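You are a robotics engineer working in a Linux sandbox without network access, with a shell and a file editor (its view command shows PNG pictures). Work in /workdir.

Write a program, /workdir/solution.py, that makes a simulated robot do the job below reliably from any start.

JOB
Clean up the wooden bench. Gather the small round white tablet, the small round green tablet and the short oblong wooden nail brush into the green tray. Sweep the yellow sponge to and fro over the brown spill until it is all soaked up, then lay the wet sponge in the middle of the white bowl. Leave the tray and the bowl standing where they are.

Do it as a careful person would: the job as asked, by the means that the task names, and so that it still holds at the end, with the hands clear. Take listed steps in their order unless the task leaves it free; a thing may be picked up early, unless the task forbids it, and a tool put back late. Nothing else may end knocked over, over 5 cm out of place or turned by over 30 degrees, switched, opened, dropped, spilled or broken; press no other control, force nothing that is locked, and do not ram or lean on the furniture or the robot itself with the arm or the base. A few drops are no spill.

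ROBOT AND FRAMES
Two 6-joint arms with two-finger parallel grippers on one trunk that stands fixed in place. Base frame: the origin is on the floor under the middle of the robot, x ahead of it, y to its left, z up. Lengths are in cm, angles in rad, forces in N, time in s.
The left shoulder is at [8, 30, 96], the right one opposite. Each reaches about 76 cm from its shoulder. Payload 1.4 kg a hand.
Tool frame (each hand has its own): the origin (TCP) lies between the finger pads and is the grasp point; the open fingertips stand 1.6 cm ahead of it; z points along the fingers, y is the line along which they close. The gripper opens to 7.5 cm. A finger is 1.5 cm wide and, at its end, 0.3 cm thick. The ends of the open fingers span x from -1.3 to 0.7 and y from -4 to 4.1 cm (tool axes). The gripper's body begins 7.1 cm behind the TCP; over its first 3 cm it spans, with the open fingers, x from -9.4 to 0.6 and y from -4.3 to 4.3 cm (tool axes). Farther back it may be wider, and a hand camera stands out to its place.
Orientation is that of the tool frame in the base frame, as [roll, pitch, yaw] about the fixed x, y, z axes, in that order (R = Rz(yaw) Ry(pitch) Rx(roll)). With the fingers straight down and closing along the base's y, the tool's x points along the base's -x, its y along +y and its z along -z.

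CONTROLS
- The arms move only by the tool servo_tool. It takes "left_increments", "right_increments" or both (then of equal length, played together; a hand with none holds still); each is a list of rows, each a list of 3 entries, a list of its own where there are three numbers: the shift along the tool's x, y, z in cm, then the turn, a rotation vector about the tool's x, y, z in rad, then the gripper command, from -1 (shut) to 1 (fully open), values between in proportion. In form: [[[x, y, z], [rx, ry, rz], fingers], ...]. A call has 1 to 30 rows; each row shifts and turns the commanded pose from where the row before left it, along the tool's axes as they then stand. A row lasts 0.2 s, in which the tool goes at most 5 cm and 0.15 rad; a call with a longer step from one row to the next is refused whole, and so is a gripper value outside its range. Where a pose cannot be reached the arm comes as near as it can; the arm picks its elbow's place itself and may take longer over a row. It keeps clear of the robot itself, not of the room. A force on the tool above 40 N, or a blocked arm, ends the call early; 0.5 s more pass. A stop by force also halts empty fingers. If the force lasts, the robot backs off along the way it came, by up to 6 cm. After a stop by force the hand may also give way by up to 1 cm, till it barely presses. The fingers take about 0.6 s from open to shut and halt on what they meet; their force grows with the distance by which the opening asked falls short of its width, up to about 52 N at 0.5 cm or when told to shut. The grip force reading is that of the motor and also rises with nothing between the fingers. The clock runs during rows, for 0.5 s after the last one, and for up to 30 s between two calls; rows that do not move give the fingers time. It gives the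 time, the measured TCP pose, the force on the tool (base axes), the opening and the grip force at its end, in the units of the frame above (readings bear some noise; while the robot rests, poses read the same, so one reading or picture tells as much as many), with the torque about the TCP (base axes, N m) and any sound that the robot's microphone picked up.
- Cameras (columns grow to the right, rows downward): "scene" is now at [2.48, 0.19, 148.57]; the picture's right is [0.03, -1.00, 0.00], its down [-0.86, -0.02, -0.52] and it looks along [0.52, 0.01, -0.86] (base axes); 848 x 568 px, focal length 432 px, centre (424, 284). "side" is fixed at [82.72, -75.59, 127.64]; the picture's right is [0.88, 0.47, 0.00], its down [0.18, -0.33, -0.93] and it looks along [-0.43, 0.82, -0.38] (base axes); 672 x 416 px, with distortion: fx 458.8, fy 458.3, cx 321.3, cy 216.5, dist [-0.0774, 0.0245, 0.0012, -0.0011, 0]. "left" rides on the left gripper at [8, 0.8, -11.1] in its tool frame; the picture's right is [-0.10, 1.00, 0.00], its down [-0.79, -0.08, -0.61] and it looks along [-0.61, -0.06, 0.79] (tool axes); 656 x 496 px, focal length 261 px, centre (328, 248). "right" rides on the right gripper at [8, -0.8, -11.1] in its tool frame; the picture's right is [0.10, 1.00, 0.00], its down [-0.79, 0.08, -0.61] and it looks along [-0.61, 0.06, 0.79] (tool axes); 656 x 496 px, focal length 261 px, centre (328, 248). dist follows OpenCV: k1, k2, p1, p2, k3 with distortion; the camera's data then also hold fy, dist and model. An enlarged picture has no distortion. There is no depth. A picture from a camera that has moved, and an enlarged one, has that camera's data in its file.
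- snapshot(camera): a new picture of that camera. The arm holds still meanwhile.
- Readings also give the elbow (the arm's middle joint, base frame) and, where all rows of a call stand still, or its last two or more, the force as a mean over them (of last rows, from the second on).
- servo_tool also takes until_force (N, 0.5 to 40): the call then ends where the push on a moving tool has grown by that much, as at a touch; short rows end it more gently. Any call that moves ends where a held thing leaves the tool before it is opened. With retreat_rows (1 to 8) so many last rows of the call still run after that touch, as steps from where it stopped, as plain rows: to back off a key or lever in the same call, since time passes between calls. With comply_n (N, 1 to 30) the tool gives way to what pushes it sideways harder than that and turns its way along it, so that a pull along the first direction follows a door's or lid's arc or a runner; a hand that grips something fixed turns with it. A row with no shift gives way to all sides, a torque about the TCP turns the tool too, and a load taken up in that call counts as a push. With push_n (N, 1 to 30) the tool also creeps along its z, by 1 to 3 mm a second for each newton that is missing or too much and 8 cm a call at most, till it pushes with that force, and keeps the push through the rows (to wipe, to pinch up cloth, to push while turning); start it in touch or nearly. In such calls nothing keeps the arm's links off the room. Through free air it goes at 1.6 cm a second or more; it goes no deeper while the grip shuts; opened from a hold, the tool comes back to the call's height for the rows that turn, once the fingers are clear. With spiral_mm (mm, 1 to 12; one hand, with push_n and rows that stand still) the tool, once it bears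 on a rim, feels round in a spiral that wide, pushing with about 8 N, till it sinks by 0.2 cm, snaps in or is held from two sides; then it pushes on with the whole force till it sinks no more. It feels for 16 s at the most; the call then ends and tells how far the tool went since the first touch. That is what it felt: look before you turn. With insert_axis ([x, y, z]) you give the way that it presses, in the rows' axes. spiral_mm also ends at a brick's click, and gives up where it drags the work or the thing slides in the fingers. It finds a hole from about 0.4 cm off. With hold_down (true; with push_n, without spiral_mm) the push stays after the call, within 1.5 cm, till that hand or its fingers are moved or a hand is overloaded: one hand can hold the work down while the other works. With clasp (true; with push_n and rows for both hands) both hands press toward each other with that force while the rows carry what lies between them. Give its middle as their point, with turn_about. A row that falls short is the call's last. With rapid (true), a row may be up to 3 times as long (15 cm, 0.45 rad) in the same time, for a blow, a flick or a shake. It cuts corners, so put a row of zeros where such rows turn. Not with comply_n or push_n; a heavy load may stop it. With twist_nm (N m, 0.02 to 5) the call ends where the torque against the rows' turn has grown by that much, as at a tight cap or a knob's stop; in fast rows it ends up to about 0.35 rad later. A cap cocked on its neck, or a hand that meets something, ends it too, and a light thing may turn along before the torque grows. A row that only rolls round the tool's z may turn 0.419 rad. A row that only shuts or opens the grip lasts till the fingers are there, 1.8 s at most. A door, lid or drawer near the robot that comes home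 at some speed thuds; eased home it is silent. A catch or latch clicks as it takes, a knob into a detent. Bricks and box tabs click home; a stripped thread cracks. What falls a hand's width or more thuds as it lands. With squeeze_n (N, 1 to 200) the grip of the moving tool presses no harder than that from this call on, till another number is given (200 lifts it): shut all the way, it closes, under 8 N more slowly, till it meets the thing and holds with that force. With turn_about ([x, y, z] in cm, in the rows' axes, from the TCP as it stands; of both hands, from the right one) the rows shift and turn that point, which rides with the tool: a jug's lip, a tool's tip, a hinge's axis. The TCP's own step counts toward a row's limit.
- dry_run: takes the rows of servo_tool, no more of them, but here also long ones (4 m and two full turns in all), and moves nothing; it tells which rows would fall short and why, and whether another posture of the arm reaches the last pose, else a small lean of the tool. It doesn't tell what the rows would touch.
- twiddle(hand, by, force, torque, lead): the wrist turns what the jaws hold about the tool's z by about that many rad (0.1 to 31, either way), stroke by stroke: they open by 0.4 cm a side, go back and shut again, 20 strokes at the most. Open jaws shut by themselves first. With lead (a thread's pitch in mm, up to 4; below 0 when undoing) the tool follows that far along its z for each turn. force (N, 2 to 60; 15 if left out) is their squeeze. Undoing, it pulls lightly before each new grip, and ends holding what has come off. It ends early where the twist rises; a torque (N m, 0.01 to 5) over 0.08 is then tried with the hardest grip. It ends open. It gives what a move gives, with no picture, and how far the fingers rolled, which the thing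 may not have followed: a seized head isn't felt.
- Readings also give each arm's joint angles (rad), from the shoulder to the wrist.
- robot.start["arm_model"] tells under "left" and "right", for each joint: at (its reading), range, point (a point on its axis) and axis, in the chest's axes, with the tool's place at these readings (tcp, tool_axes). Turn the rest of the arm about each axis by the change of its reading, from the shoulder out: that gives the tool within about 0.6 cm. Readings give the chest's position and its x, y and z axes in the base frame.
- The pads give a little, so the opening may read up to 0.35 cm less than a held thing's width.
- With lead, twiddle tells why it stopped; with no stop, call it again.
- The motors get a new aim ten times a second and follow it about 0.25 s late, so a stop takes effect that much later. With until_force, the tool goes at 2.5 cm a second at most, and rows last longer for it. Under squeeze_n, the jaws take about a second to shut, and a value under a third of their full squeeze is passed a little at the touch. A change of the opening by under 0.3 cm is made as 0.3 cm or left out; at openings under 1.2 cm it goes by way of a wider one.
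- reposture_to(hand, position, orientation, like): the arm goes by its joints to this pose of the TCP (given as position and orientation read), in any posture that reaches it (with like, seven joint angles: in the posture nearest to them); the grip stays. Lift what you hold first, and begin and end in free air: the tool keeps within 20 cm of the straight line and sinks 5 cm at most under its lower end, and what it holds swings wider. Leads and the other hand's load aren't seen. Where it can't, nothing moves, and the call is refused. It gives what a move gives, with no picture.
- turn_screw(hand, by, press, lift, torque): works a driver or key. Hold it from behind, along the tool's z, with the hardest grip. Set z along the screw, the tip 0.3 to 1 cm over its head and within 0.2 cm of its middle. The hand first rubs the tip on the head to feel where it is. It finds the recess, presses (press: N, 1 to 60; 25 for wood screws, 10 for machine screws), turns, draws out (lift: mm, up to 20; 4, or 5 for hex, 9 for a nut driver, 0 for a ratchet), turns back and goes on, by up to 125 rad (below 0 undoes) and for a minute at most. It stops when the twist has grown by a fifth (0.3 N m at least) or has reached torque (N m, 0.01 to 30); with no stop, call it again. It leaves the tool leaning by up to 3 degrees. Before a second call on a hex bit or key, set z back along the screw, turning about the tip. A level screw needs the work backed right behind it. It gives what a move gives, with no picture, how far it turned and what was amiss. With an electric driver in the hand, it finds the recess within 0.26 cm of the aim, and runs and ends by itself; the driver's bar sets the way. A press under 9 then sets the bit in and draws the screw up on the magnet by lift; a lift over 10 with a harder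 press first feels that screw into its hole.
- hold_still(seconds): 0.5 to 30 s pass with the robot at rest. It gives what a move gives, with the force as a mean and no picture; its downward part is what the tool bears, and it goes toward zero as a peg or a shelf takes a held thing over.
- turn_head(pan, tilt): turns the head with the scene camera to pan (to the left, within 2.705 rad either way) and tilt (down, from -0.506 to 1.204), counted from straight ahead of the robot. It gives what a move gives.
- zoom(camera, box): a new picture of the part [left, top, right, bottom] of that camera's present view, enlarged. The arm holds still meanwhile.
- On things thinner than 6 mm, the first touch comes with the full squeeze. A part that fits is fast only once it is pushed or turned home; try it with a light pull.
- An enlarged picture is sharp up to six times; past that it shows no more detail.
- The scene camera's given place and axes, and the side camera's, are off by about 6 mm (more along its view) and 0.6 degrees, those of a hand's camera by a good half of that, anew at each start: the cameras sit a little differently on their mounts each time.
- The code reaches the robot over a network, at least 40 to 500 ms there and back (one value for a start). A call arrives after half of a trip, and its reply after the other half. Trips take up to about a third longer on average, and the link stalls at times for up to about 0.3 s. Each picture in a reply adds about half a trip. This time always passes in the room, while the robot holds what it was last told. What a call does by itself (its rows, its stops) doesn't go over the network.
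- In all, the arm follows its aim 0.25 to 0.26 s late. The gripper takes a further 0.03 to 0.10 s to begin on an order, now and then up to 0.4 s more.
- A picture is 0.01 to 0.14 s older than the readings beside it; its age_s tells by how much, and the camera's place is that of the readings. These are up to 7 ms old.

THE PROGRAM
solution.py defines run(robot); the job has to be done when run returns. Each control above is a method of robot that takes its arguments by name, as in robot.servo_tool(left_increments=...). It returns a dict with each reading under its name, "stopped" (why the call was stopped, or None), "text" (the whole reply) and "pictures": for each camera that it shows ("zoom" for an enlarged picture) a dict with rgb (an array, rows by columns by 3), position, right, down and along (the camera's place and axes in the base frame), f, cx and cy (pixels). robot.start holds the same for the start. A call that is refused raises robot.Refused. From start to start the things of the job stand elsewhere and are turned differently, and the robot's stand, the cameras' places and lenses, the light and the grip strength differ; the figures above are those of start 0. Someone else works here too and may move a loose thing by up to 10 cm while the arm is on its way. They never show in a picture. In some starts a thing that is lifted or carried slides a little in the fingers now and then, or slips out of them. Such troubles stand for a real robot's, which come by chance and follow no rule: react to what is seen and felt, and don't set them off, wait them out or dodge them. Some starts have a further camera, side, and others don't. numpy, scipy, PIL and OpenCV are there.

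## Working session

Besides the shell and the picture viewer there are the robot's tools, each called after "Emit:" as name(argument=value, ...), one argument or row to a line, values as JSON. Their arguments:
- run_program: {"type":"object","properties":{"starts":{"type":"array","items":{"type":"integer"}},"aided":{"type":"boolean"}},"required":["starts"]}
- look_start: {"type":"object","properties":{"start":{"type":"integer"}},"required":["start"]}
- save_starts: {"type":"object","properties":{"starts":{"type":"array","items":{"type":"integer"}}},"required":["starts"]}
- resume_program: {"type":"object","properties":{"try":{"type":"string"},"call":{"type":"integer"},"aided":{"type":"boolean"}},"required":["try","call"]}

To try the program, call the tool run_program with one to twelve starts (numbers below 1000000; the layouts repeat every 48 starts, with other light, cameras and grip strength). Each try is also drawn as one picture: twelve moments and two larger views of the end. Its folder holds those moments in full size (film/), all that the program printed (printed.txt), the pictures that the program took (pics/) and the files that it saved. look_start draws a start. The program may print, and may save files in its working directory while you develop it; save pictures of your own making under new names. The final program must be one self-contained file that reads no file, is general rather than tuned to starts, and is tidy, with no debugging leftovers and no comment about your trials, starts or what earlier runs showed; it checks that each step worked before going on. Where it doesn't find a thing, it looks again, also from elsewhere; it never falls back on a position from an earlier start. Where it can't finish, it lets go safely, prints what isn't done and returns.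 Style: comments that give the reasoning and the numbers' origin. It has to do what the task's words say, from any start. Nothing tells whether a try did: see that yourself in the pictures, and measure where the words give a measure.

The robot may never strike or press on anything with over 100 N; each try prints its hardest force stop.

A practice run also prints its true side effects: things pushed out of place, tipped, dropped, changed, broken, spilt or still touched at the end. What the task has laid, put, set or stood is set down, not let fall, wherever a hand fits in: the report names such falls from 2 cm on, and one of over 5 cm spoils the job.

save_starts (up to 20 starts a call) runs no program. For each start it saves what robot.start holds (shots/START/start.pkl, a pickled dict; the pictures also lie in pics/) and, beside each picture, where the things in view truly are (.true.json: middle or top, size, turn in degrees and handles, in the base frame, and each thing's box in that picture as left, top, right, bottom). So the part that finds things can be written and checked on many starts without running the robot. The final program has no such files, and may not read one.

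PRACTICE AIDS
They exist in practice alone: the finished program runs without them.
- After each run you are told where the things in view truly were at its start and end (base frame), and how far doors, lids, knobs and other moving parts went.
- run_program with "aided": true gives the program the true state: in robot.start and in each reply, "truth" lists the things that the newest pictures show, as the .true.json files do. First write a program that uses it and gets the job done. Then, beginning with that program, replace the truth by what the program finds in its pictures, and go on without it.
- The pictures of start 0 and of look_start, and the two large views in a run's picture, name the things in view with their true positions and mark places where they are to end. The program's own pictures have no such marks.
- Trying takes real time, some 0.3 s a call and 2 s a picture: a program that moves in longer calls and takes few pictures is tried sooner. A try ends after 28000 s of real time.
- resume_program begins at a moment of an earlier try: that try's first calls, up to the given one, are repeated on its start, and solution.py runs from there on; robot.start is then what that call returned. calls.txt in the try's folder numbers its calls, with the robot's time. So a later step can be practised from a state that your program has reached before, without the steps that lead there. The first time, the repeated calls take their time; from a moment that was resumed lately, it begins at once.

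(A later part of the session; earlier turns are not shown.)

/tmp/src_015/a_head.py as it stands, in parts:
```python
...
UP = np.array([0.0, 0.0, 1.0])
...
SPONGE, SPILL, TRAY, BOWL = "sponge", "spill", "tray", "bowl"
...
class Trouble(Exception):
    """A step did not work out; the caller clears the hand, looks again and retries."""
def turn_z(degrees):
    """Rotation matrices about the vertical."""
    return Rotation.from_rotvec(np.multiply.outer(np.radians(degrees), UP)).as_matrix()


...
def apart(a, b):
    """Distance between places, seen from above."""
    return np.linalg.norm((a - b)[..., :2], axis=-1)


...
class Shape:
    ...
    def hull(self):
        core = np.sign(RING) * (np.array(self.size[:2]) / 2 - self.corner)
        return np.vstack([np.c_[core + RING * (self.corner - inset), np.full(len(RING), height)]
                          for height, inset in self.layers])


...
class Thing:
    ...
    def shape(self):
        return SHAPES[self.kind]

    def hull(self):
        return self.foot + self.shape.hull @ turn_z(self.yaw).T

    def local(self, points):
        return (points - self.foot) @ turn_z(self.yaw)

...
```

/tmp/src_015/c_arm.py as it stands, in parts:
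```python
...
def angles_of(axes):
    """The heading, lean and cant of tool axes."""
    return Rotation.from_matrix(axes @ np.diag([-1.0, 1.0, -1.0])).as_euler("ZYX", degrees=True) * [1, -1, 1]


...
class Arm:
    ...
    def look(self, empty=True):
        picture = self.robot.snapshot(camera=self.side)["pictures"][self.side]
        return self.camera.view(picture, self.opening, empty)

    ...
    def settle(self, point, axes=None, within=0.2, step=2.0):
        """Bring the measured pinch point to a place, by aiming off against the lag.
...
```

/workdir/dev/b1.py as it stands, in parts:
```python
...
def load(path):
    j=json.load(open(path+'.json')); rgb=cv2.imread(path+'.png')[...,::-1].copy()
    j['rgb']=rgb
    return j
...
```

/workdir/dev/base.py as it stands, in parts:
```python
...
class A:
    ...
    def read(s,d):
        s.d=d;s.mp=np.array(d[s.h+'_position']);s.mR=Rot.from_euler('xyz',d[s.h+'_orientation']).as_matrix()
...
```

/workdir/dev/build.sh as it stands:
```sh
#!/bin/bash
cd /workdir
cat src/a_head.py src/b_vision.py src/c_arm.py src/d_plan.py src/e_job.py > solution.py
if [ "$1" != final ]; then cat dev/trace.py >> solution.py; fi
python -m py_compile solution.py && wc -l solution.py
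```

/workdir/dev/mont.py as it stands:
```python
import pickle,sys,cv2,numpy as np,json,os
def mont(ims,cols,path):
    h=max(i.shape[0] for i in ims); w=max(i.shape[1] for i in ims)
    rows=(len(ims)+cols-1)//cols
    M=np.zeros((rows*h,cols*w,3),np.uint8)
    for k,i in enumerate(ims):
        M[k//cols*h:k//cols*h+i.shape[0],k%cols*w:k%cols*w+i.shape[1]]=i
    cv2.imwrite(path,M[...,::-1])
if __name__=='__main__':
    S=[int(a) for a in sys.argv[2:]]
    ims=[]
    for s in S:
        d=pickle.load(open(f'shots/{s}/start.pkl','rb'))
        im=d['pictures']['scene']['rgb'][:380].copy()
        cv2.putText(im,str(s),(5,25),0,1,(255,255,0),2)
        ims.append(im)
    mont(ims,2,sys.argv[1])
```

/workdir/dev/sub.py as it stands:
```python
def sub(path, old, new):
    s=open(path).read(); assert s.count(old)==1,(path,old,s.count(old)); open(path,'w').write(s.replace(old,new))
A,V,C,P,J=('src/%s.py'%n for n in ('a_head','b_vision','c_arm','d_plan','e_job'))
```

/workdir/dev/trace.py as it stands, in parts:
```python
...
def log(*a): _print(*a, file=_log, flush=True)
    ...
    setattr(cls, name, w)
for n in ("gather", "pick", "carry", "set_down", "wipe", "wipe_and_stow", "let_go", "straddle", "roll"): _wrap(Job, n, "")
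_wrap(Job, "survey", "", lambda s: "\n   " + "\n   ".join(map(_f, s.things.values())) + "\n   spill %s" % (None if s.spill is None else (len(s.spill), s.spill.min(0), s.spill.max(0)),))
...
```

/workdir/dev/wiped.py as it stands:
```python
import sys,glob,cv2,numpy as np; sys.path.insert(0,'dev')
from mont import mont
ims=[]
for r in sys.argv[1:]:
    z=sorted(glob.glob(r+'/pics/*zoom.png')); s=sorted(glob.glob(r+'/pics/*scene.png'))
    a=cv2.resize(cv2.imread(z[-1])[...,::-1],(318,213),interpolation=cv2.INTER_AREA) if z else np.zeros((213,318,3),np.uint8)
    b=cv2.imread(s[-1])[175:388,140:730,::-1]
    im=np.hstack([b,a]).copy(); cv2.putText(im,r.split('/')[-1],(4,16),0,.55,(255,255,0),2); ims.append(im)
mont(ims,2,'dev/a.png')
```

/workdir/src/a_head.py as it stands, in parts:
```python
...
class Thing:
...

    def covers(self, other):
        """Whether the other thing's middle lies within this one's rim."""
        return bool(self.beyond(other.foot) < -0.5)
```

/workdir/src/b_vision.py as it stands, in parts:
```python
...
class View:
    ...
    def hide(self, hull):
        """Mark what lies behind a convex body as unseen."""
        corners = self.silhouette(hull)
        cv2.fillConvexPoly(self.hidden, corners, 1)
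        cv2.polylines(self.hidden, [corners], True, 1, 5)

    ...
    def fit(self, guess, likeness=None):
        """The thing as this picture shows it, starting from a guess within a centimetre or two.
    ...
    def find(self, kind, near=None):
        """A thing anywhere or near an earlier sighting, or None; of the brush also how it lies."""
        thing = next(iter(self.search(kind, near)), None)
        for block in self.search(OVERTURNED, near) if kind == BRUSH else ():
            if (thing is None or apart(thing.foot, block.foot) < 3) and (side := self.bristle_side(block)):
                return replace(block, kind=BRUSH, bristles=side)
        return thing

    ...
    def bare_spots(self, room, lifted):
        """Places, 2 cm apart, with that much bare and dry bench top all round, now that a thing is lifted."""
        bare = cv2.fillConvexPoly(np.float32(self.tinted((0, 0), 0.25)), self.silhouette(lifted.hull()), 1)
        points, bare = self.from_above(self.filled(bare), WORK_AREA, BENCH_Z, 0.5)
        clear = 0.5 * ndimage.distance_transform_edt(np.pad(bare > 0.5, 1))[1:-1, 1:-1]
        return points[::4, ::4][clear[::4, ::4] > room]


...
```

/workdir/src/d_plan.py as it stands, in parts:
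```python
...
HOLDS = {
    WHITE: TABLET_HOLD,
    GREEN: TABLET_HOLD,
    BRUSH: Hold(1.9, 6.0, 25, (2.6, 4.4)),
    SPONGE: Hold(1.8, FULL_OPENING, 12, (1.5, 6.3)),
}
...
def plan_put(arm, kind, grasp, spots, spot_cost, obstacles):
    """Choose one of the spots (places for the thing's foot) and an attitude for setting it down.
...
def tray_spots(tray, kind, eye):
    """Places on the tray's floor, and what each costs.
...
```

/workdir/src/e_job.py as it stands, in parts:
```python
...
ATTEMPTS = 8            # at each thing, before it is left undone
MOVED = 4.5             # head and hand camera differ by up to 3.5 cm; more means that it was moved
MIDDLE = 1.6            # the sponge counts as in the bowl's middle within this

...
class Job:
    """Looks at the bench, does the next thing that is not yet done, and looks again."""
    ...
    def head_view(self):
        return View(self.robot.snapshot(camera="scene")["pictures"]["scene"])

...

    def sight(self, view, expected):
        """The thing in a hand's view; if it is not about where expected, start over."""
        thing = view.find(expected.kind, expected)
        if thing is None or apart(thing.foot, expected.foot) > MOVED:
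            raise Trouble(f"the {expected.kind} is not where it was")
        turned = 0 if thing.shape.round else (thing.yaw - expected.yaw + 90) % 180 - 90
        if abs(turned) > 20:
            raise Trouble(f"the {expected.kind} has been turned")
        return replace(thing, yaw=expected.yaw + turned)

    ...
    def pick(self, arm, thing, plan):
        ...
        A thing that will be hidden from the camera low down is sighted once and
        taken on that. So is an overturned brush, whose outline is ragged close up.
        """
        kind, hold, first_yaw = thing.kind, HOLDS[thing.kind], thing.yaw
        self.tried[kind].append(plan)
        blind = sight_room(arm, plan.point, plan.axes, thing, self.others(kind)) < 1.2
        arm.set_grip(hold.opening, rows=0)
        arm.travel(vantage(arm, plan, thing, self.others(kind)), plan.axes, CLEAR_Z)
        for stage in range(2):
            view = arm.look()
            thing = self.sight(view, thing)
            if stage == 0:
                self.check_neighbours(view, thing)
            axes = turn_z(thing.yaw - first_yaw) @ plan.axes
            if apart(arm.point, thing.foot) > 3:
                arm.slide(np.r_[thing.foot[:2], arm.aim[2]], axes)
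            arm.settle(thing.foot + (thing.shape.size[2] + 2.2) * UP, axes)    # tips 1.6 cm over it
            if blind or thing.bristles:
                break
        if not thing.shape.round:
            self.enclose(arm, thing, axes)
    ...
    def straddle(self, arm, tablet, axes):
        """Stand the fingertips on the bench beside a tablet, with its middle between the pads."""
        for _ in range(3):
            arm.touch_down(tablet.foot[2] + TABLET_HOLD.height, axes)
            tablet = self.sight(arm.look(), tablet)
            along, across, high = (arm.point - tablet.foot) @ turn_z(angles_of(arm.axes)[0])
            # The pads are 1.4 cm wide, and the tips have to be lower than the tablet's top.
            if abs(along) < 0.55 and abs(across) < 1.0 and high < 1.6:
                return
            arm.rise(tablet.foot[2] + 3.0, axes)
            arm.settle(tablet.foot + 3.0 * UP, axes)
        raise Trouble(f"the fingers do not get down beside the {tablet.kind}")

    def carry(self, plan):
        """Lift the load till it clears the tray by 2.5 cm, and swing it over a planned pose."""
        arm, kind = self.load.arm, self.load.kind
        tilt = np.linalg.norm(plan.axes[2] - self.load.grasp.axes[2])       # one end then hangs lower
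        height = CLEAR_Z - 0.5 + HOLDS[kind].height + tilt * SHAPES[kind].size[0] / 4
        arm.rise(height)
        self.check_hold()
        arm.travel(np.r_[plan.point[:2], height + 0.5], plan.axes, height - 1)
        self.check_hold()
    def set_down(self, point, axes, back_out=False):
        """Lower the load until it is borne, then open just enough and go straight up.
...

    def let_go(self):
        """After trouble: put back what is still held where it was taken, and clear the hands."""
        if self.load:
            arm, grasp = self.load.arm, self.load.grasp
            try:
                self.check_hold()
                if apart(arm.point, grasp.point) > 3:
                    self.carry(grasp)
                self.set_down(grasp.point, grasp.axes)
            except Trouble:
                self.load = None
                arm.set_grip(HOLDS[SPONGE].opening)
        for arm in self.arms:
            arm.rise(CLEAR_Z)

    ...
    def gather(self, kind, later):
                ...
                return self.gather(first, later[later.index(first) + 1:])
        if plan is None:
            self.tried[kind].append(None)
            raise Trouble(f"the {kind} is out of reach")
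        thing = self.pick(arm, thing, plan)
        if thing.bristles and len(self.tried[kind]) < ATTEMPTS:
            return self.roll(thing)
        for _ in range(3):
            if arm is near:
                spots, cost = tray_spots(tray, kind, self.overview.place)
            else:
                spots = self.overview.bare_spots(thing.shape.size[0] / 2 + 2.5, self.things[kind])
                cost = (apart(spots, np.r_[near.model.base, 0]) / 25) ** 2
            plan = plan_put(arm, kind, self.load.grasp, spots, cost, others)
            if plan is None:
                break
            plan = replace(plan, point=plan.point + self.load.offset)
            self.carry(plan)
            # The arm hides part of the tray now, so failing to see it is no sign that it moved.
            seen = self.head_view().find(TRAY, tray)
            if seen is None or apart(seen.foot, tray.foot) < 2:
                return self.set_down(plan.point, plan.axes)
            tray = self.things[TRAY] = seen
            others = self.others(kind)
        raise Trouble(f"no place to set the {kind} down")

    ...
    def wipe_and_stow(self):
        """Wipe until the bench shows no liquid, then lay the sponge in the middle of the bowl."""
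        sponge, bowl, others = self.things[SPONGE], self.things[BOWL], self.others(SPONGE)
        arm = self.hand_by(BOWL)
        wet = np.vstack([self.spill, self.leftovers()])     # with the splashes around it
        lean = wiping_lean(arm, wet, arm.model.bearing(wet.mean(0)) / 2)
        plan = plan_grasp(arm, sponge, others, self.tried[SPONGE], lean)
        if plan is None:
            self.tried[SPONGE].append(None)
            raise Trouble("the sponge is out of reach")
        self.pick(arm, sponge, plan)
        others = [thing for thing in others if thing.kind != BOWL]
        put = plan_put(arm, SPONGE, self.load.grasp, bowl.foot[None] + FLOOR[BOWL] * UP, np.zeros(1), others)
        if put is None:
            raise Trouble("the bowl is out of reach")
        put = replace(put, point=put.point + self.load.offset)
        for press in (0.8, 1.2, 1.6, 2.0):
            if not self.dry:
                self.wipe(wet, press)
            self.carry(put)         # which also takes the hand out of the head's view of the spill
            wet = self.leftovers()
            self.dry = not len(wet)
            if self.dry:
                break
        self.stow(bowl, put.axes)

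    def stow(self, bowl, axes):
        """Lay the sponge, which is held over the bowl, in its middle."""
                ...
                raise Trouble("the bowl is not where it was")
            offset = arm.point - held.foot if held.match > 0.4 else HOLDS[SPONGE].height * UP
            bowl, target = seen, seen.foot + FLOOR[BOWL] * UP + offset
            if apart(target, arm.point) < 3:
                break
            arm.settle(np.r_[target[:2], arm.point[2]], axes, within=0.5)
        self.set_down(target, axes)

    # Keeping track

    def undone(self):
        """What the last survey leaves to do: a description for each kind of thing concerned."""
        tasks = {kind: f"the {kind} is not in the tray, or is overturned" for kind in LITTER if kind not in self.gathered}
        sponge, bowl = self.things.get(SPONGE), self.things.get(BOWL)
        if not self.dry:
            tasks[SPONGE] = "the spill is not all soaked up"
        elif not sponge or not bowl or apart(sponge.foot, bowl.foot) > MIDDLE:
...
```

```bash
cd /workdir && cp -r src src_before_layin && python - <<'EOF'
import sys; sys.path.insert(0,'dev')
from sub import *
sub(A,'''    def covers(self, other):''','''    def turned_from(self, other):
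        """The least turn, in degrees, that takes another sighting of it into this one."""
        return 0.0 if self.shape.round else (self.yaw - other.yaw + 90) % 180 - 90

    def covers(self, other):''')
sub(J,'''MOVED = 4.5             # head and hand camera differ by up to 3.5 cm; more means that it was moved
''','''MOVED = 4.5             # head and hand camera differ by up to 4 cm; more means that it was moved
NUDGED = 2.0            # the same for two looks of one hand, which differ by up to 1.5 cm
''')
sub(J,'''    def sight(self, view, expected):
        """The thing in a hand's view; if it is not about where expected, start over."""
        thing = view.find(expected.kind, expected)
        if thing is None or apart(thing.foot, expected.foot) > MOVED:
            raise Trouble(f"the {expected.kind} is not where it was")
        turned = 0 if thing.shape.round else (thing.yaw - expected.yaw + 90) % 180 - 90
        if abs(turned) > 20:
''','''    def sight(self, view, expected, within):
        """The thing in a hand's view; if it is not about where expected, start over."""
        thing = view.find(expected.kind, expected)
        if thing is None or apart(thing.foot, expected.foot) > within:
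            raise Trouble(f"the {expected.kind} is not where it was")
        if abs(turned := thing.turned_from(expected)) > 20:
''')
sub(J,'''        for stage in range(2):
            view = arm.look()
            thing = self.sight(view, thing)
            if stage == 0:
''','''        for within in (MOVED, NUDGED):
            view = arm.look()
            thing = self.sight(view, thing, within)
            if within == MOVED:
''')
sub(J,"tablet = self.sight(arm.look(), tablet)","tablet = self.sight(arm.look(), tablet, NUDGED)")
sub(J,'''        for _ in range(3):
            if arm is near:
                spots, cost = tray_spots(tray, kind, self.overview.place)
            else:
                spots = self.overview.bare_spots(thing.shape.size[0] / 2 + 2.5, self.things[kind])
                cost = (apart(spots, np.r_[near.model.base, 0]) / 25) ** 2
            plan = plan_put(arm, kind, self.load.grasp, spots, cost, others)
            if plan is None:
                break
            plan = replace(plan, point=plan.point + self.load.offset)
            self.carry(plan)
            # The arm hides part of the tray now, so failing to see it is no sign that it moved.
            seen = self.head_view().find(TRAY, tray)
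            if seen is None or apart(seen.foot, tray.foot) < 2:
                return self.set_down(plan.point, plan.axes)
            tray = self.things[TRAY] = seen
            others = self.others(kind)
        raise Trouble(f"no place to set the {kind} down")
''','''        if arm is near:
            spots, cost = tray_spots(tray, kind, self.overview.place)
        else:
            spots = self.overview.bare_spots(thing.shape.size[0] / 2 + 2.5, self.things[kind])
            cost = (apart(spots, np.r_[near.model.base, 0]) / 25) ** 2
        plan = plan_put(arm, kind, self.load.grasp, spots, cost, others)
        if plan is None:
            raise Trouble(f"there is no place to set the {kind} down")
        self.carry(plan)
        if arm is near:
            self.lay_in(tray, plan)
        else:
            self.set_down(plan.point + self.load.offset, plan.axes)
''')
sub(J,'''        put = replace(put, point=put.point + self.load.offset)
''','')
s=open(J).read()
i=s.index("        self.stow(bowl, put.axes)"); j=s.index("    # Keeping track")
s=s[:i]+"        self.lay_in(bowl, put)\n\n"+s[j:]
s=s.replace('''    def let_go(self):''','''    def lay_in(self, container, plan):
        """Set the load, now over a container, down at its planned place relative to that container.

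        The hand's own view of the container counts, failing that the head's. The soft
        sponge is sighted too, since wiping shifts it in the fingers.
        """
        arm, kind = self.load.arm, self.load.kind
        for _ in range(2):
            view = arm.look(empty=False)
            gripped = Thing(kind, arm.point - HOLDS[kind].height * UP, angles_of(arm.axes)[0])
            held = view.fit(gripped) if kind == SPONGE else gripped
            view.hide(held.hull())
            seen = view.find(container.kind, container)
            if seen is None:
                # The arm hides part of it now, so failing to see it is no sign that it has moved.
                seen = self.head_view().find(container.kind, container) or container
                seen = replace(seen, foot=seen.foot + self.load.offset)
            target = seen.foot + turn_z(seen.turned_from(container)) @ (plan.point - container.foot)
            if held.match > 0.4:
                target += gripped.foot - held.foot
            if apart(target, arm.point) < 3:
                break
            arm.settle(np.r_[target[:2], arm.point[2]], plan.axes, within=0.5)
        self.set_down(target, plan.axes)

    def let_go(self):''')
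open(J,'w').write(s)
s=open('dev/trace.py').read()
s=s.replace('"straddle", "roll")','"straddle", "roll", "lay_in")')
s+='''
_lay = Job.lay_in
def _tl(self, c, p): log("OFFSET", self.load.offset, "local", c.local(p.point)); return _lay(self, c, p)
Job.lay_in = _tl
'''
open('dev/trace.py','w').write(s)
EOF
dev/build.sh
```

```text
1337 solution.py
```

Emit:
run_program(
  starts=[148,150,152,154,156,158,160,162],
)

```text
start 148: the program ran to its end; ended at 184 s after 116 calls; force stops 0; side effects: none; picture: runs/020_start148/film.png
truly, at the start (base frame, cm): descaling tablet middle [43.3, 1.5, 86.6], turned -67.0 degrees; peg tray top [49.5, 44.0, 86.4], turned 75.0 degrees; toilet tablet middle [56.6, 14.3, 86.6], turned -58.0 degrees; nail brush middle [45.0, 20.0, 87.7], turned 95.0 degrees; cleaning sponge middle [57.0, -15.0, 87.7]; manicure bowl middle [54.2, -32.0, 88.3], turned -99.0 degrees; peg tray middle [49.5, 44.0, 89.0], turned 75.0 degrees; right bench top drawer middle [58.8, -13.0, 73.6], slid to 0.0 (shut 0.0, open 34.3); right bench second drawer middle [58.7, -13.0, 59.3], slid to 0.0 (shut 0.0, open 34.3); curd soap bar middle [79.5, -27.0, 87.3], turned -86.0 degrees; bench cupboard right door middle [41.9, 32.1, 45.8], turned to 0.0 degrees (shut 0.0, open 100.0); wax spatula middle [75.0, 28.5, 86.1], turned -94.0 degrees
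truly, at the end (base frame, cm): descaling tablet middle [48.0, 38.2, 87.0], turned -19.0 degrees; peg tray top [49.5, 44.0, 86.4], turned 75.0 degrees; toilet tablet middle [51.3, 50.0, 87.0], turned -12.0 degrees; nail brush middle [47.9, 44.4, 88.1], turned 151.0 degrees; cleaning sponge middle [54.3, -32.1, 88.8]; manicure bowl top [54.2, -32.0, 86.4], turned -99.0 degrees; peg tray middle [49.5, 44.0, 89.0], turned 75.0 degrees; manicure bowl middle [54.2, -32.0, 88.3], turned -99.0 degrees
truly, parts that move: right bench top drawer slides from 0 (shut) to 343 (open) mm: 0 at the start, 0 to 0 on the way, 0 at the end; right bench second drawer slides from 0 (shut) to 343 (open) mm: 0 at the start, 0 to 0 on the way, 0 at the end; bench cupboard right door turns from 0 (shut) to 100 (open) degrees: 0 at the start, 0 to 0 on the way, 0 at the end; brush washer button button slides from 0 (shut) to 3 (open) mm: -0 at the start, -0 to -0 on the way, -0 at the end; wax warmer dial turns from 0 (shut) to 180 (open) degrees: 0 at the start, 0 to 0 on the way, 0 at the end; hair dryer slide switch slides from 0 (shut) to 24 (open) mm: 0 at the start, 0 to 0 on the way, 0 at the end

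start 150: the program ran to its end; ended at 205 s after 118 calls; force stops 0; side effects: none; picture: runs/020_start150/film.png
truly, at the start (base frame, cm): descaling tablet middle [41.9, -5.0, 86.6], turned 117.0 degrees; peg tray top [51.0, 22.2, 86.4], turned 165.0 degrees; toilet tablet middle [61.9, -1.9, 86.6], turned 147.0 degrees; nail brush middle [47.1, 3.2, 87.7], turned 20.0 degrees; cleaning sponge middle [57.0, -20.0, 87.7]; manicure bowl top [49.4, -35.7, 86.4], turned 156.0 degrees; manicure bowl middle [49.4, -35.7, 88.3], turned 156.0 degrees; peg tray middle [51.0, 22.2, 89.0], turned 165.0 degrees; right bench top drawer middle [58.8, -18.0, 73.6], slid to 0.0 (shut 0.0, open 34.3); right bench second drawer middle [58.7, -18.0, 59.3], slid to 0.0 (shut 0.0, open 34.3); bench cupboard right door middle [41.9, 27.1, 45.8], turned to 0.0 degrees (shut 0.0, open 100.0); wax spatula middle [75.0, 23.5, 86.1], turned -94.0 degrees
truly, at the end (base frame, cm): descaling tablet middle [45.1, 23.8, 87.0], turned 147.0 degrees; peg tray top [51.0, 22.2, 86.4], turned 165.0 degrees; toilet tablet middle [57.0, 16.4, 87.0], turned 149.0 degrees; nail brush middle [54.3, 21.6, 88.1], turned 28.0 degrees; cleaning sponge middle [49.6, -35.5, 88.8]; manicure bowl top [49.4, -35.7, 86.4], turned 156.0 degrees; manicure bowl middle [49.4, -35.7, 88.3], turned 156.0 degrees
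truly, parts that move: right bench top drawer slides from 0 (shut) to 343 (open) mm: 0 at the start, 0 to 0 on the way, 0 at the end; right bench second drawer slides from 0 (shut) to 343 (open) mm: 0 at the start, 0 to 0 on the way, 0 at the end; bench cupboard right door turns from 0 (shut) to 100 (open) degrees: 0 at the start, 0 to 0 on the way, 0 at the end; wax warmer dial turns from 0 (shut) to 180 (open) degrees: 0 at the start, 0 to 0 on the way, 0 at the end; brush washer button button slides from 0 (shut) to 3 (open) mm: -0 at the start, -0 to -0 on the way, -0 at the end; hair dryer slide switch slides from 0 (shut) to 24 (open) mm: 0 at the start, 0 to 0 on the way, 0 at the end

start 152: the program ran to its end; ended at 196 s after 119 calls; force stops 0; side effects: none; picture: runs/020_start152/film.png
truly, at the start (base frame, cm): descaling tablet middle [42.0, 11.2, 86.6], turned 87.0 degrees; peg tray top [45.7, 32.0, 86.4], turned 136.0 degrees; toilet tablet middle [57.7, 2.0, 86.6], turned -109.0 degrees; nail brush middle [45.0, 2.4, 87.7], turned 100.0 degrees; cleaning sponge middle [52.0, -20.0, 87.7]; manicure bowl top [50.7, -33.7, 86.4], turned 0.0 degrees; peg tray middle [45.7, 32.0, 89.0], turned 136.0 degrees; manicure bowl middle [50.7, -33.7, 88.3], turned 0.0 degrees; wax spatula middle [70.0, 23.5, 86.1], turned -94.0 degrees; rinsing beaker middle [71.0, 38.0, 91.0], turned -90.0 degrees; blush brush middle [73.9, 15.6, 87.4], turned -85.0 degrees; wax pot middle [79.2, 34.4, 89.8], turned -110.0 degrees; measuring jug middle [69.6, 52.3, 92.0], turned -80.0 degrees; right bench top drawer middle [53.8, -18.0, 73.6], slid to 0.0 (shut 0.0, open 34.3); powder brush middle [74.0, 7.4, 87.4], turned -85.0 degrees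; battery middle [75.0, 56.9, 88.5], turned -90.0 degrees
truly, at the end (base frame, cm): descaling tablet middle [41.8, 36.4, 87.0], turned 131.0 degrees; peg tray top [45.7, 32.0, 86.4], turned 136.0 degrees; toilet tablet middle [50.2, 27.2, 87.0], turned -76.0 degrees; nail brush middle [45.9, 32.3, 88.1], turned -163.0 degrees; cleaning sponge middle [50.8, -33.9, 88.7]; manicure bowl top [50.7, -33.7, 86.4], turned 0.0 degrees; peg tray middle [45.7, 32.0, 89.0], turned 136.0 degrees; manicure bowl middle [50.7, -33.7, 88.3], turned 0.0 degrees
truly, parts that move: right bench top drawer slides from 0 (shut) to 343 (open) mm: 0 at the start, 0 to 0 on the way, 0 at the end; right bench second drawer slides from 0 (shut) to 343 (open) mm: 0 at the start, 0 to 0 on the way, 0 at the end; brush washer button button slides from 0 (shut) to 3 (open) mm: -0 at the start, -0 to -0 on the way, -0 at the end; wax warmer dial turns from 0 (shut) to 180 (open) degrees: 0 at the start, 0 to 0 on the way, 0 at the end

start 154: the program ran to its end; ended at 200 s after 125 calls; force stops 0; side effects: none; picture: runs/020_start154/film.png
truly, at the start (base frame, cm): descaling tablet middle [42.9, -0.7, 86.6], turned -121.0 degrees; peg tray top [51.0, 36.7, 86.4], turned -109.0 degrees; toilet tablet middle [58.6, 4.9, 86.6], turned -170.0 degrees; nail brush middle [40.6, 9.1, 87.7], turned 86.0 degrees; cleaning sponge middle [57.0, -20.0, 87.7]; manicure bowl top [50.3, -34.0, 86.4], turned 15.0 degrees; manicure bowl middle [50.3, -34.0, 88.3], turned 15.0 degrees; peg tray middle [51.0, 36.7, 89.0], turned -109.0 degrees; right bench top drawer middle [58.8, -18.0, 73.6], slid to 0.0 (shut 0.0, open 34.3); right bench second drawer middle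 [58.7, -18.0, 59.3], slid to 0.0 (shut 0.0, open 34.3); bench cupboard right door middle [41.9, 27.1, 45.8], turned to 0.0 degrees (shut 0.0, open 100.0); wax spatula middle [75.0, 23.5, 86.1], turned -94.0 degrees
truly, at the end (base frame, cm): descaling tablet middle [49.1, 31.5, 87.0], turned -80.0 degrees; peg tray top [51.0, 36.7, 86.4], turned -109.0 degrees; toilet tablet middle [53.0, 41.4, 87.0], turned -129.0 degrees; nail brush middle [48.8, 37.3, 88.1], turned 167.0 degrees; cleaning sponge middle [50.5, -34.1, 89.0]; manicure bowl top [50.3, -34.0, 86.4], turned 15.0 degrees; peg tray middle [51.0, 36.7, 89.0], turned -109.0 degrees; manicure bowl middle [50.3, -34.0, 88.3], turned 15.0 degrees
truly, parts that move: right bench top drawer slides from 0 (shut) to 343 (open) mm: 0 at the start, 0 to 0 on the way, 0 at the end; right bench second drawer slides from 0 (shut) to 343 (open) mm: 0 at the start, 0 to 0 on the way, 0 at the end; bench cupboard right door turns from 0 (shut) to 100 (open) degrees: 0 at the start, 0 to 0 on the way, 0 at the end; brush washer button button slides from 0 (shut) to 3 (open) mm: -0 at the start, -0 to -0 on the way, -0 at the end

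start 156: the program ran to its end; ended at 252 s after 124 calls; force stops 0; side effects: none; picture: runs/020_start156/film.png
truly, at the start (base frame, cm): descaling tablet middle [37.1, 2.8, 86.6], turned 88.0 degrees; peg tray top [46.1, 32.6, 86.4], turned 162.0 degrees; toilet tablet middle [59.4, 13.1, 86.6], turned -120.0 degrees; nail brush middle [50.9, 5.6, 87.7], turned 71.0 degrees; cleaning sponge middle [52.0, -20.0, 87.7]; manicure bowl top [44.1, -34.0, 86.4], turned 167.0 degrees; peg tray middle [46.1, 32.6, 89.0], turned 162.0 degrees; manicure bowl middle [44.1, -34.0, 88.3], turned 167.0 degrees; wax spatula middle [70.0, 23.5, 86.1], turned -94.0 degrees; rinsing beaker middle [71.0, 38.0, 91.0], turned -90.0 degrees; blush brush middle [73.9, 15.6, 87.4], turned -85.0 degrees; wax pot middle [79.2, 34.4, 89.8], turned -110.0 degrees; measuring jug middle [69.6, 52.3, 92.0], turned -80.0 degrees; right bench top drawer middle [53.8, -18.0, 73.6], slid to 0.0 (shut 0.0, open 34.3); powder brush middle [74.0, 7.4, 87.4], turned -85.0 degrees; battery middle [75.0, 56.9, 88.5], turned -90.0 degrees
truly, at the end (base frame, cm): descaling tablet middle [40.6, 34.5, 87.0], turned 128.0 degrees; peg tray top [46.1, 32.6, 86.4], turned 162.0 degrees; toilet tablet middle [51.8, 30.4, 87.0], turned -100.0 degrees; nail brush middle [45.6, 31.0, 88.1], turned 61.0 degrees; cleaning sponge middle [44.3, -33.8, 88.8]; manicure bowl top [44.1, -34.0, 86.4], turned 167.0 degrees; manicure bowl middle [44.1, -34.0, 88.3], turned 167.0 degrees; peg tray middle [46.1, 32.6, 89.0], turned 162.0 degrees
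truly, parts that move: right bench top drawer slides from 0 (shut) to 343 (open) mm: 0 at the start, 0 to 0 on the way, 0 at the end; right bench second drawer slides from 0 (shut) to 343 (open) mm: 0 at the start, 0 to 0 on the way, 0 at the end; wax warmer dial turns from 0 (shut) to 180 (open) degrees: 0 at the start, 0 to 0 on the way, 0 at the end; brush washer button button slides from 0 (shut) to 3 (open) mm: -0 at the start, -0 to -0 on the way, -0 at the end; hair dryer slide switch slides from 0 (shut) to 24 (open) mm: 0 at the start, 0 to 0 on the way, 0 at the end

start 158: the program ran to its end; ended at 212 s after 123 calls; force stops 0; side effects: none; picture: runs/020_start158/film.png
truly, at the start (base frame, cm): descaling tablet middle [41.1, -0.6, 86.6], turned -108.0 degrees; peg tray top [54.3, 30.4, 86.4], turned -81.0 degrees; toilet tablet middle [55.2, 1.3, 86.6], turned 16.0 degrees; nail brush middle [43.1, 9.5, 87.7], turned 64.0 degrees; cleaning sponge middle [57.0, -20.0, 87.7]; manicure bowl middle [56.4, -35.7, 88.3], turned 38.0 degrees; peg tray middle [54.3, 30.4, 89.0], turned -81.0 degrees; right bench top drawer middle [58.8, -18.0, 73.6], slid to 0.0 (shut 0.0, open 34.3); right bench second drawer middle [58.7, -18.0, 59.3], slid to 0.0 (shut 0.0, open 34.3); curd soap bar middle [79.5, -32.0, 87.3], turned -86.0 degrees; face cloth middle [78.3, -9.2, 86.3], its own corners [[67.6, 0.5, 86.5], [68.4, -19.2, 86.3], [88.3, -18.5, 86.3], [87.5, 1.2, 86.4]], 100% lying open; bench cupboard right door middle [41.9, 27.1, 45.8], turned to 0.0 degrees (shut 0.0, open 100.0); wax spatula middle [75.0, 23.5, 86.1], turned -94.0 degrees
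truly, at the end (base frame, cm): descaling tablet middle [52.3, 36.8, 87.0], turned -84.0 degrees; peg tray top [54.3, 30.5, 86.4], turned -81.0 degrees; toilet tablet middle [55.4, 25.1, 87.0], turned 46.0 degrees; nail brush middle [51.2, 32.1, 88.1], turned 151.0 degrees; cleaning sponge middle [56.3, -35.9, 88.7]; manicure bowl top [56.4, -35.7, 86.4], turned 38.0 degrees; peg tray middle [54.3, 30.5, 89.0], turned -81.0 degrees; manicure bowl middle [56.4, -35.7, 88.3], turned 38.0 degrees
truly, parts that move: right bench top drawer slides from 0 (shut) to 343 (open) mm: 0 at the start, 0 to 0 on the way, 0 at the end; right bench second drawer slides from 0 (shut) to 343 (open) mm: 0 at the start, 0 to 0 on the way, 0 at the end; bench cupboard right door turns from 0 (shut) to 100 (open) degrees: 0 at the start, 0 to 0 on the way, 0 at the end; wax warmer dial turns from 0 (shut) to 180 (open) degrees: 0 at the start, 0 to 0 on the way, 0 at the end

start 160: the program ran to its end; ended at 216 s after 136 calls; force stops 0; side effects: none; picture: runs/020_start160/film.png
truly, at the start (base frame, cm): descaling tablet middle [49.2, 5.6, 86.6], turned 80.0 degrees; toilet tablet middle [54.9, 10.0, 86.6], turned 67.0 degrees; nail brush middle [46.5, 12.8, 87.7], turned 15.0 degrees; cleaning sponge middle [57.0, -15.0, 87.7]; manicure bowl top [48.9, -30.9, 86.4], turned -77.0 degrees; peg tray middle [56.1, 36.9, 89.0], turned -92.0 degrees; manicure bowl middle [48.9, -30.9, 88.3], turned -77.0 degrees; wax spatula middle [75.0, 28.5, 86.1], turned -94.0 degrees; right bench top drawer middle [58.8, -13.0, 73.6], slid to 0.0 (shut 0.0, open 34.3); rinsing beaker middle [76.0, 43.0, 91.0], turned -90.0 degrees; blush brush middle [78.9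, 20.6, 87.4], turned -85.0 degrees; powder brush middle [79.0, 12.4, 87.4], turned -85.0 degrees; bench cupboard right door middle [41.9, 32.1, 45.8], turned to 0.0 degrees (shut 0.0, open 100.0); measuring jug middle [74.6, 57.3, 92.0], turned -80.0 degrees; wax pot middle [84.2, 39.4, 89.8], turned -110.0 degrees; right bench second drawer middle [58.7, -13.0, 59.3], slid to 0.0 (shut 0.0, open 34.3)
truly, at the end (base frame, cm): descaling tablet middle [55.0, 30.7, 87.0], turned 110.0 degrees; peg tray top [56.1, 36.9, 86.4], turned -92.0 degrees; toilet tablet middle [55.8, 42.7, 87.0], turned 77.0 degrees; nail brush middle [55.5, 36.6, 88.1], turned -13.0 degrees; cleaning sponge middle [49.0, -31.3, 89.0]; manicure bowl top [48.9, -30.9, 86.4], turned -77.0 degrees; manicure bowl middle [48.9, -30.9, 88.3], turned -77.0 degrees; peg tray middle [56.1, 36.9, 89.0], turned -92.0 degrees
truly, parts that move: right bench top drawer slides from 0 (shut) to 343 (open) mm: 0 at the start, 0 to 0 on the way, 0 at the end; bench cupboard right door turns from 0 (shut) to 100 (open) degrees: 0 at the start, 0 to 0 on the way, 0 at the end; right bench second drawer slides from 0 (shut) to 343 (open) mm: 0 at the start, 0 to 0 on the way, 0 at the end; wax warmer dial turns from 0 (shut) to 180 (open) degrees: 0 at the start, 0 to 0 on the way, 0 at the end
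Starting over, as the nail brush is not where it was.

start 162: the program ran to its end; ended at 201 s after 122 calls; force stops 0; side effects: none; picture: runs/020_start162/film.png
truly, at the start (base frame, cm): descaling tablet middle [43.5, -8.5, 86.6], turned -98.0 degrees; toilet tablet middle [64.6, -0.4, 86.6], turned -147.0 degrees; nail brush middle [42.8, 9.8, 87.7], turned -104.0 degrees; cleaning sponge middle [57.0, -20.0, 87.7]; manicure bowl top [56.0, -36.0, 86.4], turned 39.0 degrees; peg tray middle [49.3, 40.5, 89.0], turned 179.0 degrees; manicure bowl middle [56.0, -36.0, 88.3], turned 39.0 degrees; right bench top drawer middle [58.8, -18.0, 73.6], slid to 0.0 (shut 0.0, open 34.3); wax spatula middle [75.0, 23.5, 86.1], turned -94.0 degrees; right bench second drawer middle [58.7, -18.0, 59.3], slid to 0.0 (shut 0.0, open 34.3); rinsing beaker middle [76.0, 38.0, 91.0], turned -90.0 degrees; curd soap bar middle [79.5, -32.0, 87.3], turned -86.0 degrees; blush brush middle [78.9, 15.6, 87.4], turned -85.0 degrees; measuring jug middle [74.6, 52.3, 92.0], turned -80.0 degrees; bench cupboard right door middle [41.9, 27.1, 45.8], turned to 0.0 degrees (shut 0.0, open 100.0); wax pot middle [84.2, 34.4, 89.8], turned -110.0 degrees
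truly, at the end (base frame, cm): descaling tablet middle [43.5, 40.7, 87.0], turned -39.0 degrees; peg tray top [49.3, 40.5, 86.4], turned 179.0 degrees; toilet tablet middle [55.5, 40.6, 87.0], turned -124.0 degrees; nail brush middle [49.2, 40.6, 88.1], turned 75.0 degrees; cleaning sponge middle [56.1, -36.1, 88.7]; manicure bowl top [56.0, -36.0, 86.4], turned 39.0 degrees; peg tray middle [49.3, 40.5, 89.0], turned 179.0 degrees; manicure bowl middle [56.0, -36.0, 88.3], turned 39.0 degrees
truly, parts that move: right bench top drawer slides from 0 (shut) to 343 (open) mm: 0 at the start, 0 to 0 on the way, 0 at the end; right bench second drawer slides from 0 (shut) to 343 (open) mm: 0 at the start, 0 to 0 on the way, 0 at the end; bench cupboard right door turns from 0 (shut) to 100 (open) degrees: 0 at the start, 0 to 0 on the way, 0 at the end; brush washer button button slides from 0 (shut) to 3 (open) mm: -0 at the start, -0 to -0 on the way, -0 at the end; hair dryer slide switch slides from 0 (shut) to 24 (open) mm: 0 at the start, 0 to 0 on the way, 0 at the end
```

```bash
cd /workdir && for d in runs/020_start*; do echo $d; grep -A3 "^OFFSET" $d/log.txt | grep -v "^--\|settle" | cut -c1-120 | awk '{printf "%s | ", $0} /find/ {print ""}' | sed 's/  */ /g; s/plan.*cost [0-9.]*//'; done; python dev/wiped.py runs/020_start*
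```

```text
runs/020_start148
OFFSET [-0.47 0.2 -0. ] local [-6. 0. 1.28] | lay_in tray[50.28 44.36 86. ] yaw 74 m 0.80  | find tray hand -> tray[49.56 43.74 85.71] yaw 73 m 0.89 | 
set_down [47.81 38.01 86.99] axes[15. 5. -0.] | OFFSET [-0.59 0.08 -0. ] local [6. 0. 1.35] | lay_in tray[50.28 44.35 86. ] yaw 74 m 0.80  | find tray hand -> None | 
 find tray head -> tray[50.3 44.25 86. ] yaw 75 m 0.64 | 
OFFSET [-0.1 -0.08 -0. ] local [-0. 1.5 2.31] | lay_in tray[50.28 44.36 86. ] yaw 74 m 0.80  | find tray hand -> tray[49.54 43.7 85.66] yaw 73 m 0.85 | 
set_down [48.11 44.14 87.97] axes[-30. -0. 0.] | OFFSET [-0.76 0.23 -0. ] local [0. 0. 2.92] | lay_in bowl[ 54.62 -32.27 86. ] yaw -0 m 0.62  | find bowl hand -> bowl[ 54.42 -32.05 86.05] yaw 2 m 0.60 | 
set_down [ 53.91 -31.89 89.78] axes[ 0. 30. 0.] | runs/020_start150
OFFSET [-0.58 0.09 -0. ] local [ 6. -0. 1.34] | lay_in tray[51.72 22.78 86. ] yaw 165 m 0.75  | find tray hand -> tray[50.79 22.52 85.63] yaw 166 m 0.76 | 
set_down [44.97 23.96 86.96] axes[-15. 10. -0.] | OFFSET [-0.52 -0.08 -0. ] local [-1.5 -0. 2.34] | lay_in tray[51.73 22.79 86. ] yaw 165 m 0.76  | find tray hand -> tray[52.6 21.82 85.78] yaw 166 m 0.51 | 
set_down [54.06 21.47 88.12] axes[30. 10. -2.] | OFFSET [-0.72 -0.25 -0. ] local [-7.5 4.5 1.55] | lay_in tray[51.72 22.79 86. ] yaw 165 m 0.76  | find tray hand -> None | 
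 find tray head -> tray[51.76 22.72 86. ] yaw 165 m 0.62 | 
OFFSET [-0.88 0.12 -0. ] local [0. 0. 2.94] | lay_in bowl[ 50.3 -35.67 86. ] yaw 0 m 0.67  | find bowl hand -> bowl[ 49.82 -35.88 86.33] yaw -2 m 0.76 | 
set_down [ 49.71 -35.63 90.29] axes[ 0. 25. 0.] | runs/020_start152
OFFSET [ 0.32 0.65 -0. ] local [ 6. -0. 1.21] | lay_in tray[45.55 30.98 86. ] yaw 136 m 0.86  | find tray hand -> tray[45.5 32.29 85.74] yaw 135 m 0.89 | 
set_down [41.23 36.5 86.95] axes[-15. -0. 0.] | OFFSET [ 0.45 0.69 -0. ] local [-6. -0. 1.54] | lay_in tray[45.54 30.97 86. ] yaw 136 m 0.86  | find tray hand -> None | 
 find tray head -> tray[45.54 30.96 86. ] yaw 136 m 0.74 | 
OFFSET [ 0.77 0.62 -0. ] local [0. 0. 2.47] | lay_in tray[45.56 30.98 86. ] yaw 136 m 0.86  | find tray hand -> tray[45.57 32.34 85.73] yaw 136 m 0.87 | 
set_down [45.57 32.34 88.21] axes[15. 5. -0.] | OFFSET [ 0.07 0.41 -0. ] local [0. 0. 3.1] | lay_in bowl[ 49.91 -34.28 86. ] yaw -0 m 0.74  | find bowl hand -> bowl[ 50.68 -33.69 85.93] yaw -0 m 0.84 | 
set_down [ 50.46 -33.91 90.58] axes[ 0. 10. 0.] | runs/020_start154
OFFSET [ 0.2 -0.81 0. ] local [-6. -0. 1.34] | lay_in tray[51.33 36.33 86. ] yaw 71 m 0.82  | find tray hand -> tray[52.19 37.2 86.69] yaw 69 m 0.80 | 
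set_down [50.08 31.58 88.03] axes[-0. 5. -0.] | OFFSET [0.63 0.05 0. ] local [ 6. -0. 1.53] | lay_in tray[51.34 36.34 86. ] yaw 71 m 0.83  | find tray hand -> tray[56.56 42.88 84.62] yaw 160 m 0.48 | 
OFFSET [ 0.03 -0.9 -0. ] local [0. 1.5 2.33] | lay_in tray[51.34 36.33 86. ] yaw 71 m 0.82  | find tray hand -> tray[52.27 37.66 86.45] yaw 70 m 0.83 | 
set_down [50.86 38.19 88.79] axes[-15. -0. 0.] | OFFSET [-0.27 0.68 -0. ] local [0. 0. 2.95] | lay_in bowl[ 50.54 -34.81 86. ] yaw 0 m 0.75  | find bowl hand -> bowl[ 50.81 -34.45 86.38] yaw -1 m 0.85 | 
set_down [ 51. -34.53 89.82] axes[ 0. 25. 0.] | runs/020_start156
OFFSET [-0.8 0.22 -0. ] local [6. 0. 1.21] | lay_in tray[46.8 32.06 86. ] yaw 162 m 0.79  | find tray hand -> tray[46.07 32.56 85.86] yaw 160 m 0.88 | 
set_down [40.41 34.57 87.07] axes[ 0. -0. -0.] | OFFSET [-0.86 0.33 -0. ] local [-6. 0. 1.4] | lay_in tray[46.8 32.06 86. ] yaw 162 m 0.79  | find tray hand -> None | 
 find tray head -> tray[46.82 32.02 86. ] yaw 162 m 0.58 | 
OFFSET [-0.43 0.52 -0. ] local [0. 1.5 2.48] | lay_in tray[46.8 32.07 86. ] yaw 162 m 0.79  | find tray hand -> tray[46.24 32.61 85.86] yaw 161 m 0.87 | 
set_down [45.74 31.19 88.35] axes[60. -5. -4.] | OFFSET [-1.25 0.85 -0. ] local [0. 0. 2.92] | lay_in bowl[ 44.95 -35.49 86. ] yaw -0 m 0.72  | find bowl hand -> bowl[ 44.08 -33.72 85.89] yaw 0 m 0.85 | 
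set_down [ 43.76 -33.3 90.01] axes[-15. 15. 0.] | runs/020_start158
OFFSET [-0.99 -0.77 -0. ] local [6. 1.5 1.34] | lay_in tray[55.75 31.64 86. ] yaw 99 m 0.87  | find tray hand -> tray[54.4 30.91 85.48] yaw 98 m 0.69 | 
set_down [52.05 36.63 86.82] axes[15. 10. -0.] | OFFSET [-1.1 -0.8 -0. ] local [-6. -0. 1.46] | lay_in tray[55.73 31.69 86. ] yaw 99 m 0.87  | find tray hand -> None | 
 find tray head -> tray[55.66 31.61 86. ] yaw 98 m 0.62 | 
OFFSET [-0.69 -0.76 -0. ] local [1.5 3. 2.71] | lay_in tray[55.74 31.69 86. ] yaw 99 m 0.87  | find tray hand -> tray[54.4 30.97 85.83] yaw 99 m 0.85 | 
set_down [51.21 32.01 88.54] axes[-30. 5. 0.] | OFFSET [-1.41 -0.74 -0. ] local [0. 0. 3.12] | lay_in bowl[ 57.8 -35.17 86. ] yaw -0 m 0.66  | find bowl hand -> bowl[ 56.33 -35.63 85.56] yaw 3 m 0.70 | 
set_down [ 55.63 -36.13 89.89] axes[ 0. 25. 0.] | runs/020_start160
OFFSET [ 0.12 -0.25 -0. ] local [-6. 1.5 1.27] | lay_in tray[55.7 36.65 86. ] yaw 87 m 0.77  | find tray hand -> tray[56.94 36.52 85.68] yaw 86 m 0.67 | 
set_down [55.02 30.64 86.95] axes[-0. 10. -0.] | OFFSET [ 0.22 -0.15 -0. ] local [6. 1.5 1.33] | lay_in tray[55.7 36.6 86. ] yaw 88 m 0.77  | find tray hand -> tray[56.53 36.81 86.19] yaw 85 m 0.63 | 
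set_down [55.5 42.91 87.52] axes[15. 15. -0.] | OFFSET [ 0.23 -0.34 -0. ] local [-0. 1.5 2.33] | lay_in tray[55.71 36.6 86. ] yaw 87 m 0.76  | find tray hand -> tray[56.84 36.66 86.06] yaw 86 m 0.70 | 
set_down [55.35 36.77 88.39] axes[-15. 10. 0.] | OFFSET [ 0.15 0.05 -0. ] local [0. 0. 2.92] | lay_in bowl[ 47.96 -30.95 86. ] yaw 0 m 0.68  | find bowl hand -> bowl[ 49.08 -31.07 85.86] yaw -2 m 0.53 | 
set_down [ 48.11 -31.59 90.1 ] axes[ 0. 30. 0.] | runs/020_start162
OFFSET [-0.63 0.4 -0. ] local [-6. 0. 1.39] | lay_in tray[50.46 40.51 86. ] yaw -1 m 0.75  | find tray hand -> tray[49.32 40.67 85.74] yaw -1 m 0.80 | 
set_down [43.32 40.75 87.13] axes[15. 15. 0.] | OFFSET [-1.07 0.38 -0. ] local [ 6. -0. 1.66] | lay_in tray[50.45 40.5 86. ] yaw -1 m 0.75  | find tray hand -> None | 
 find tray head -> tray[50.48 40.52 86. ] yaw -0 m 0.61 | 
OFFSET [-0.58 0.22 -0. ] local [0. 0. 2.32] | lay_in tray[50.46 40.51 86. ] yaw -1 m 0.75  | find tray hand -> tray[49.2 40.63 85.76] yaw -1 m 0.85 | 
set_down [49.2 40.63 88.08] axes[75. -0. -0.] | OFFSET [-0.89 0.79 -0. ] local [0. 0. 2.96] | lay_in bowl[ 56.83 -36.98 86. ] yaw 1 m 0.63  | find bowl hand -> bowl[ 56.52 -36.3 86.43] yaw 2 m 0.76 | 
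set_down [ 56.41 -35.99 90.43] axes[-15. 25. 0.] | 
```

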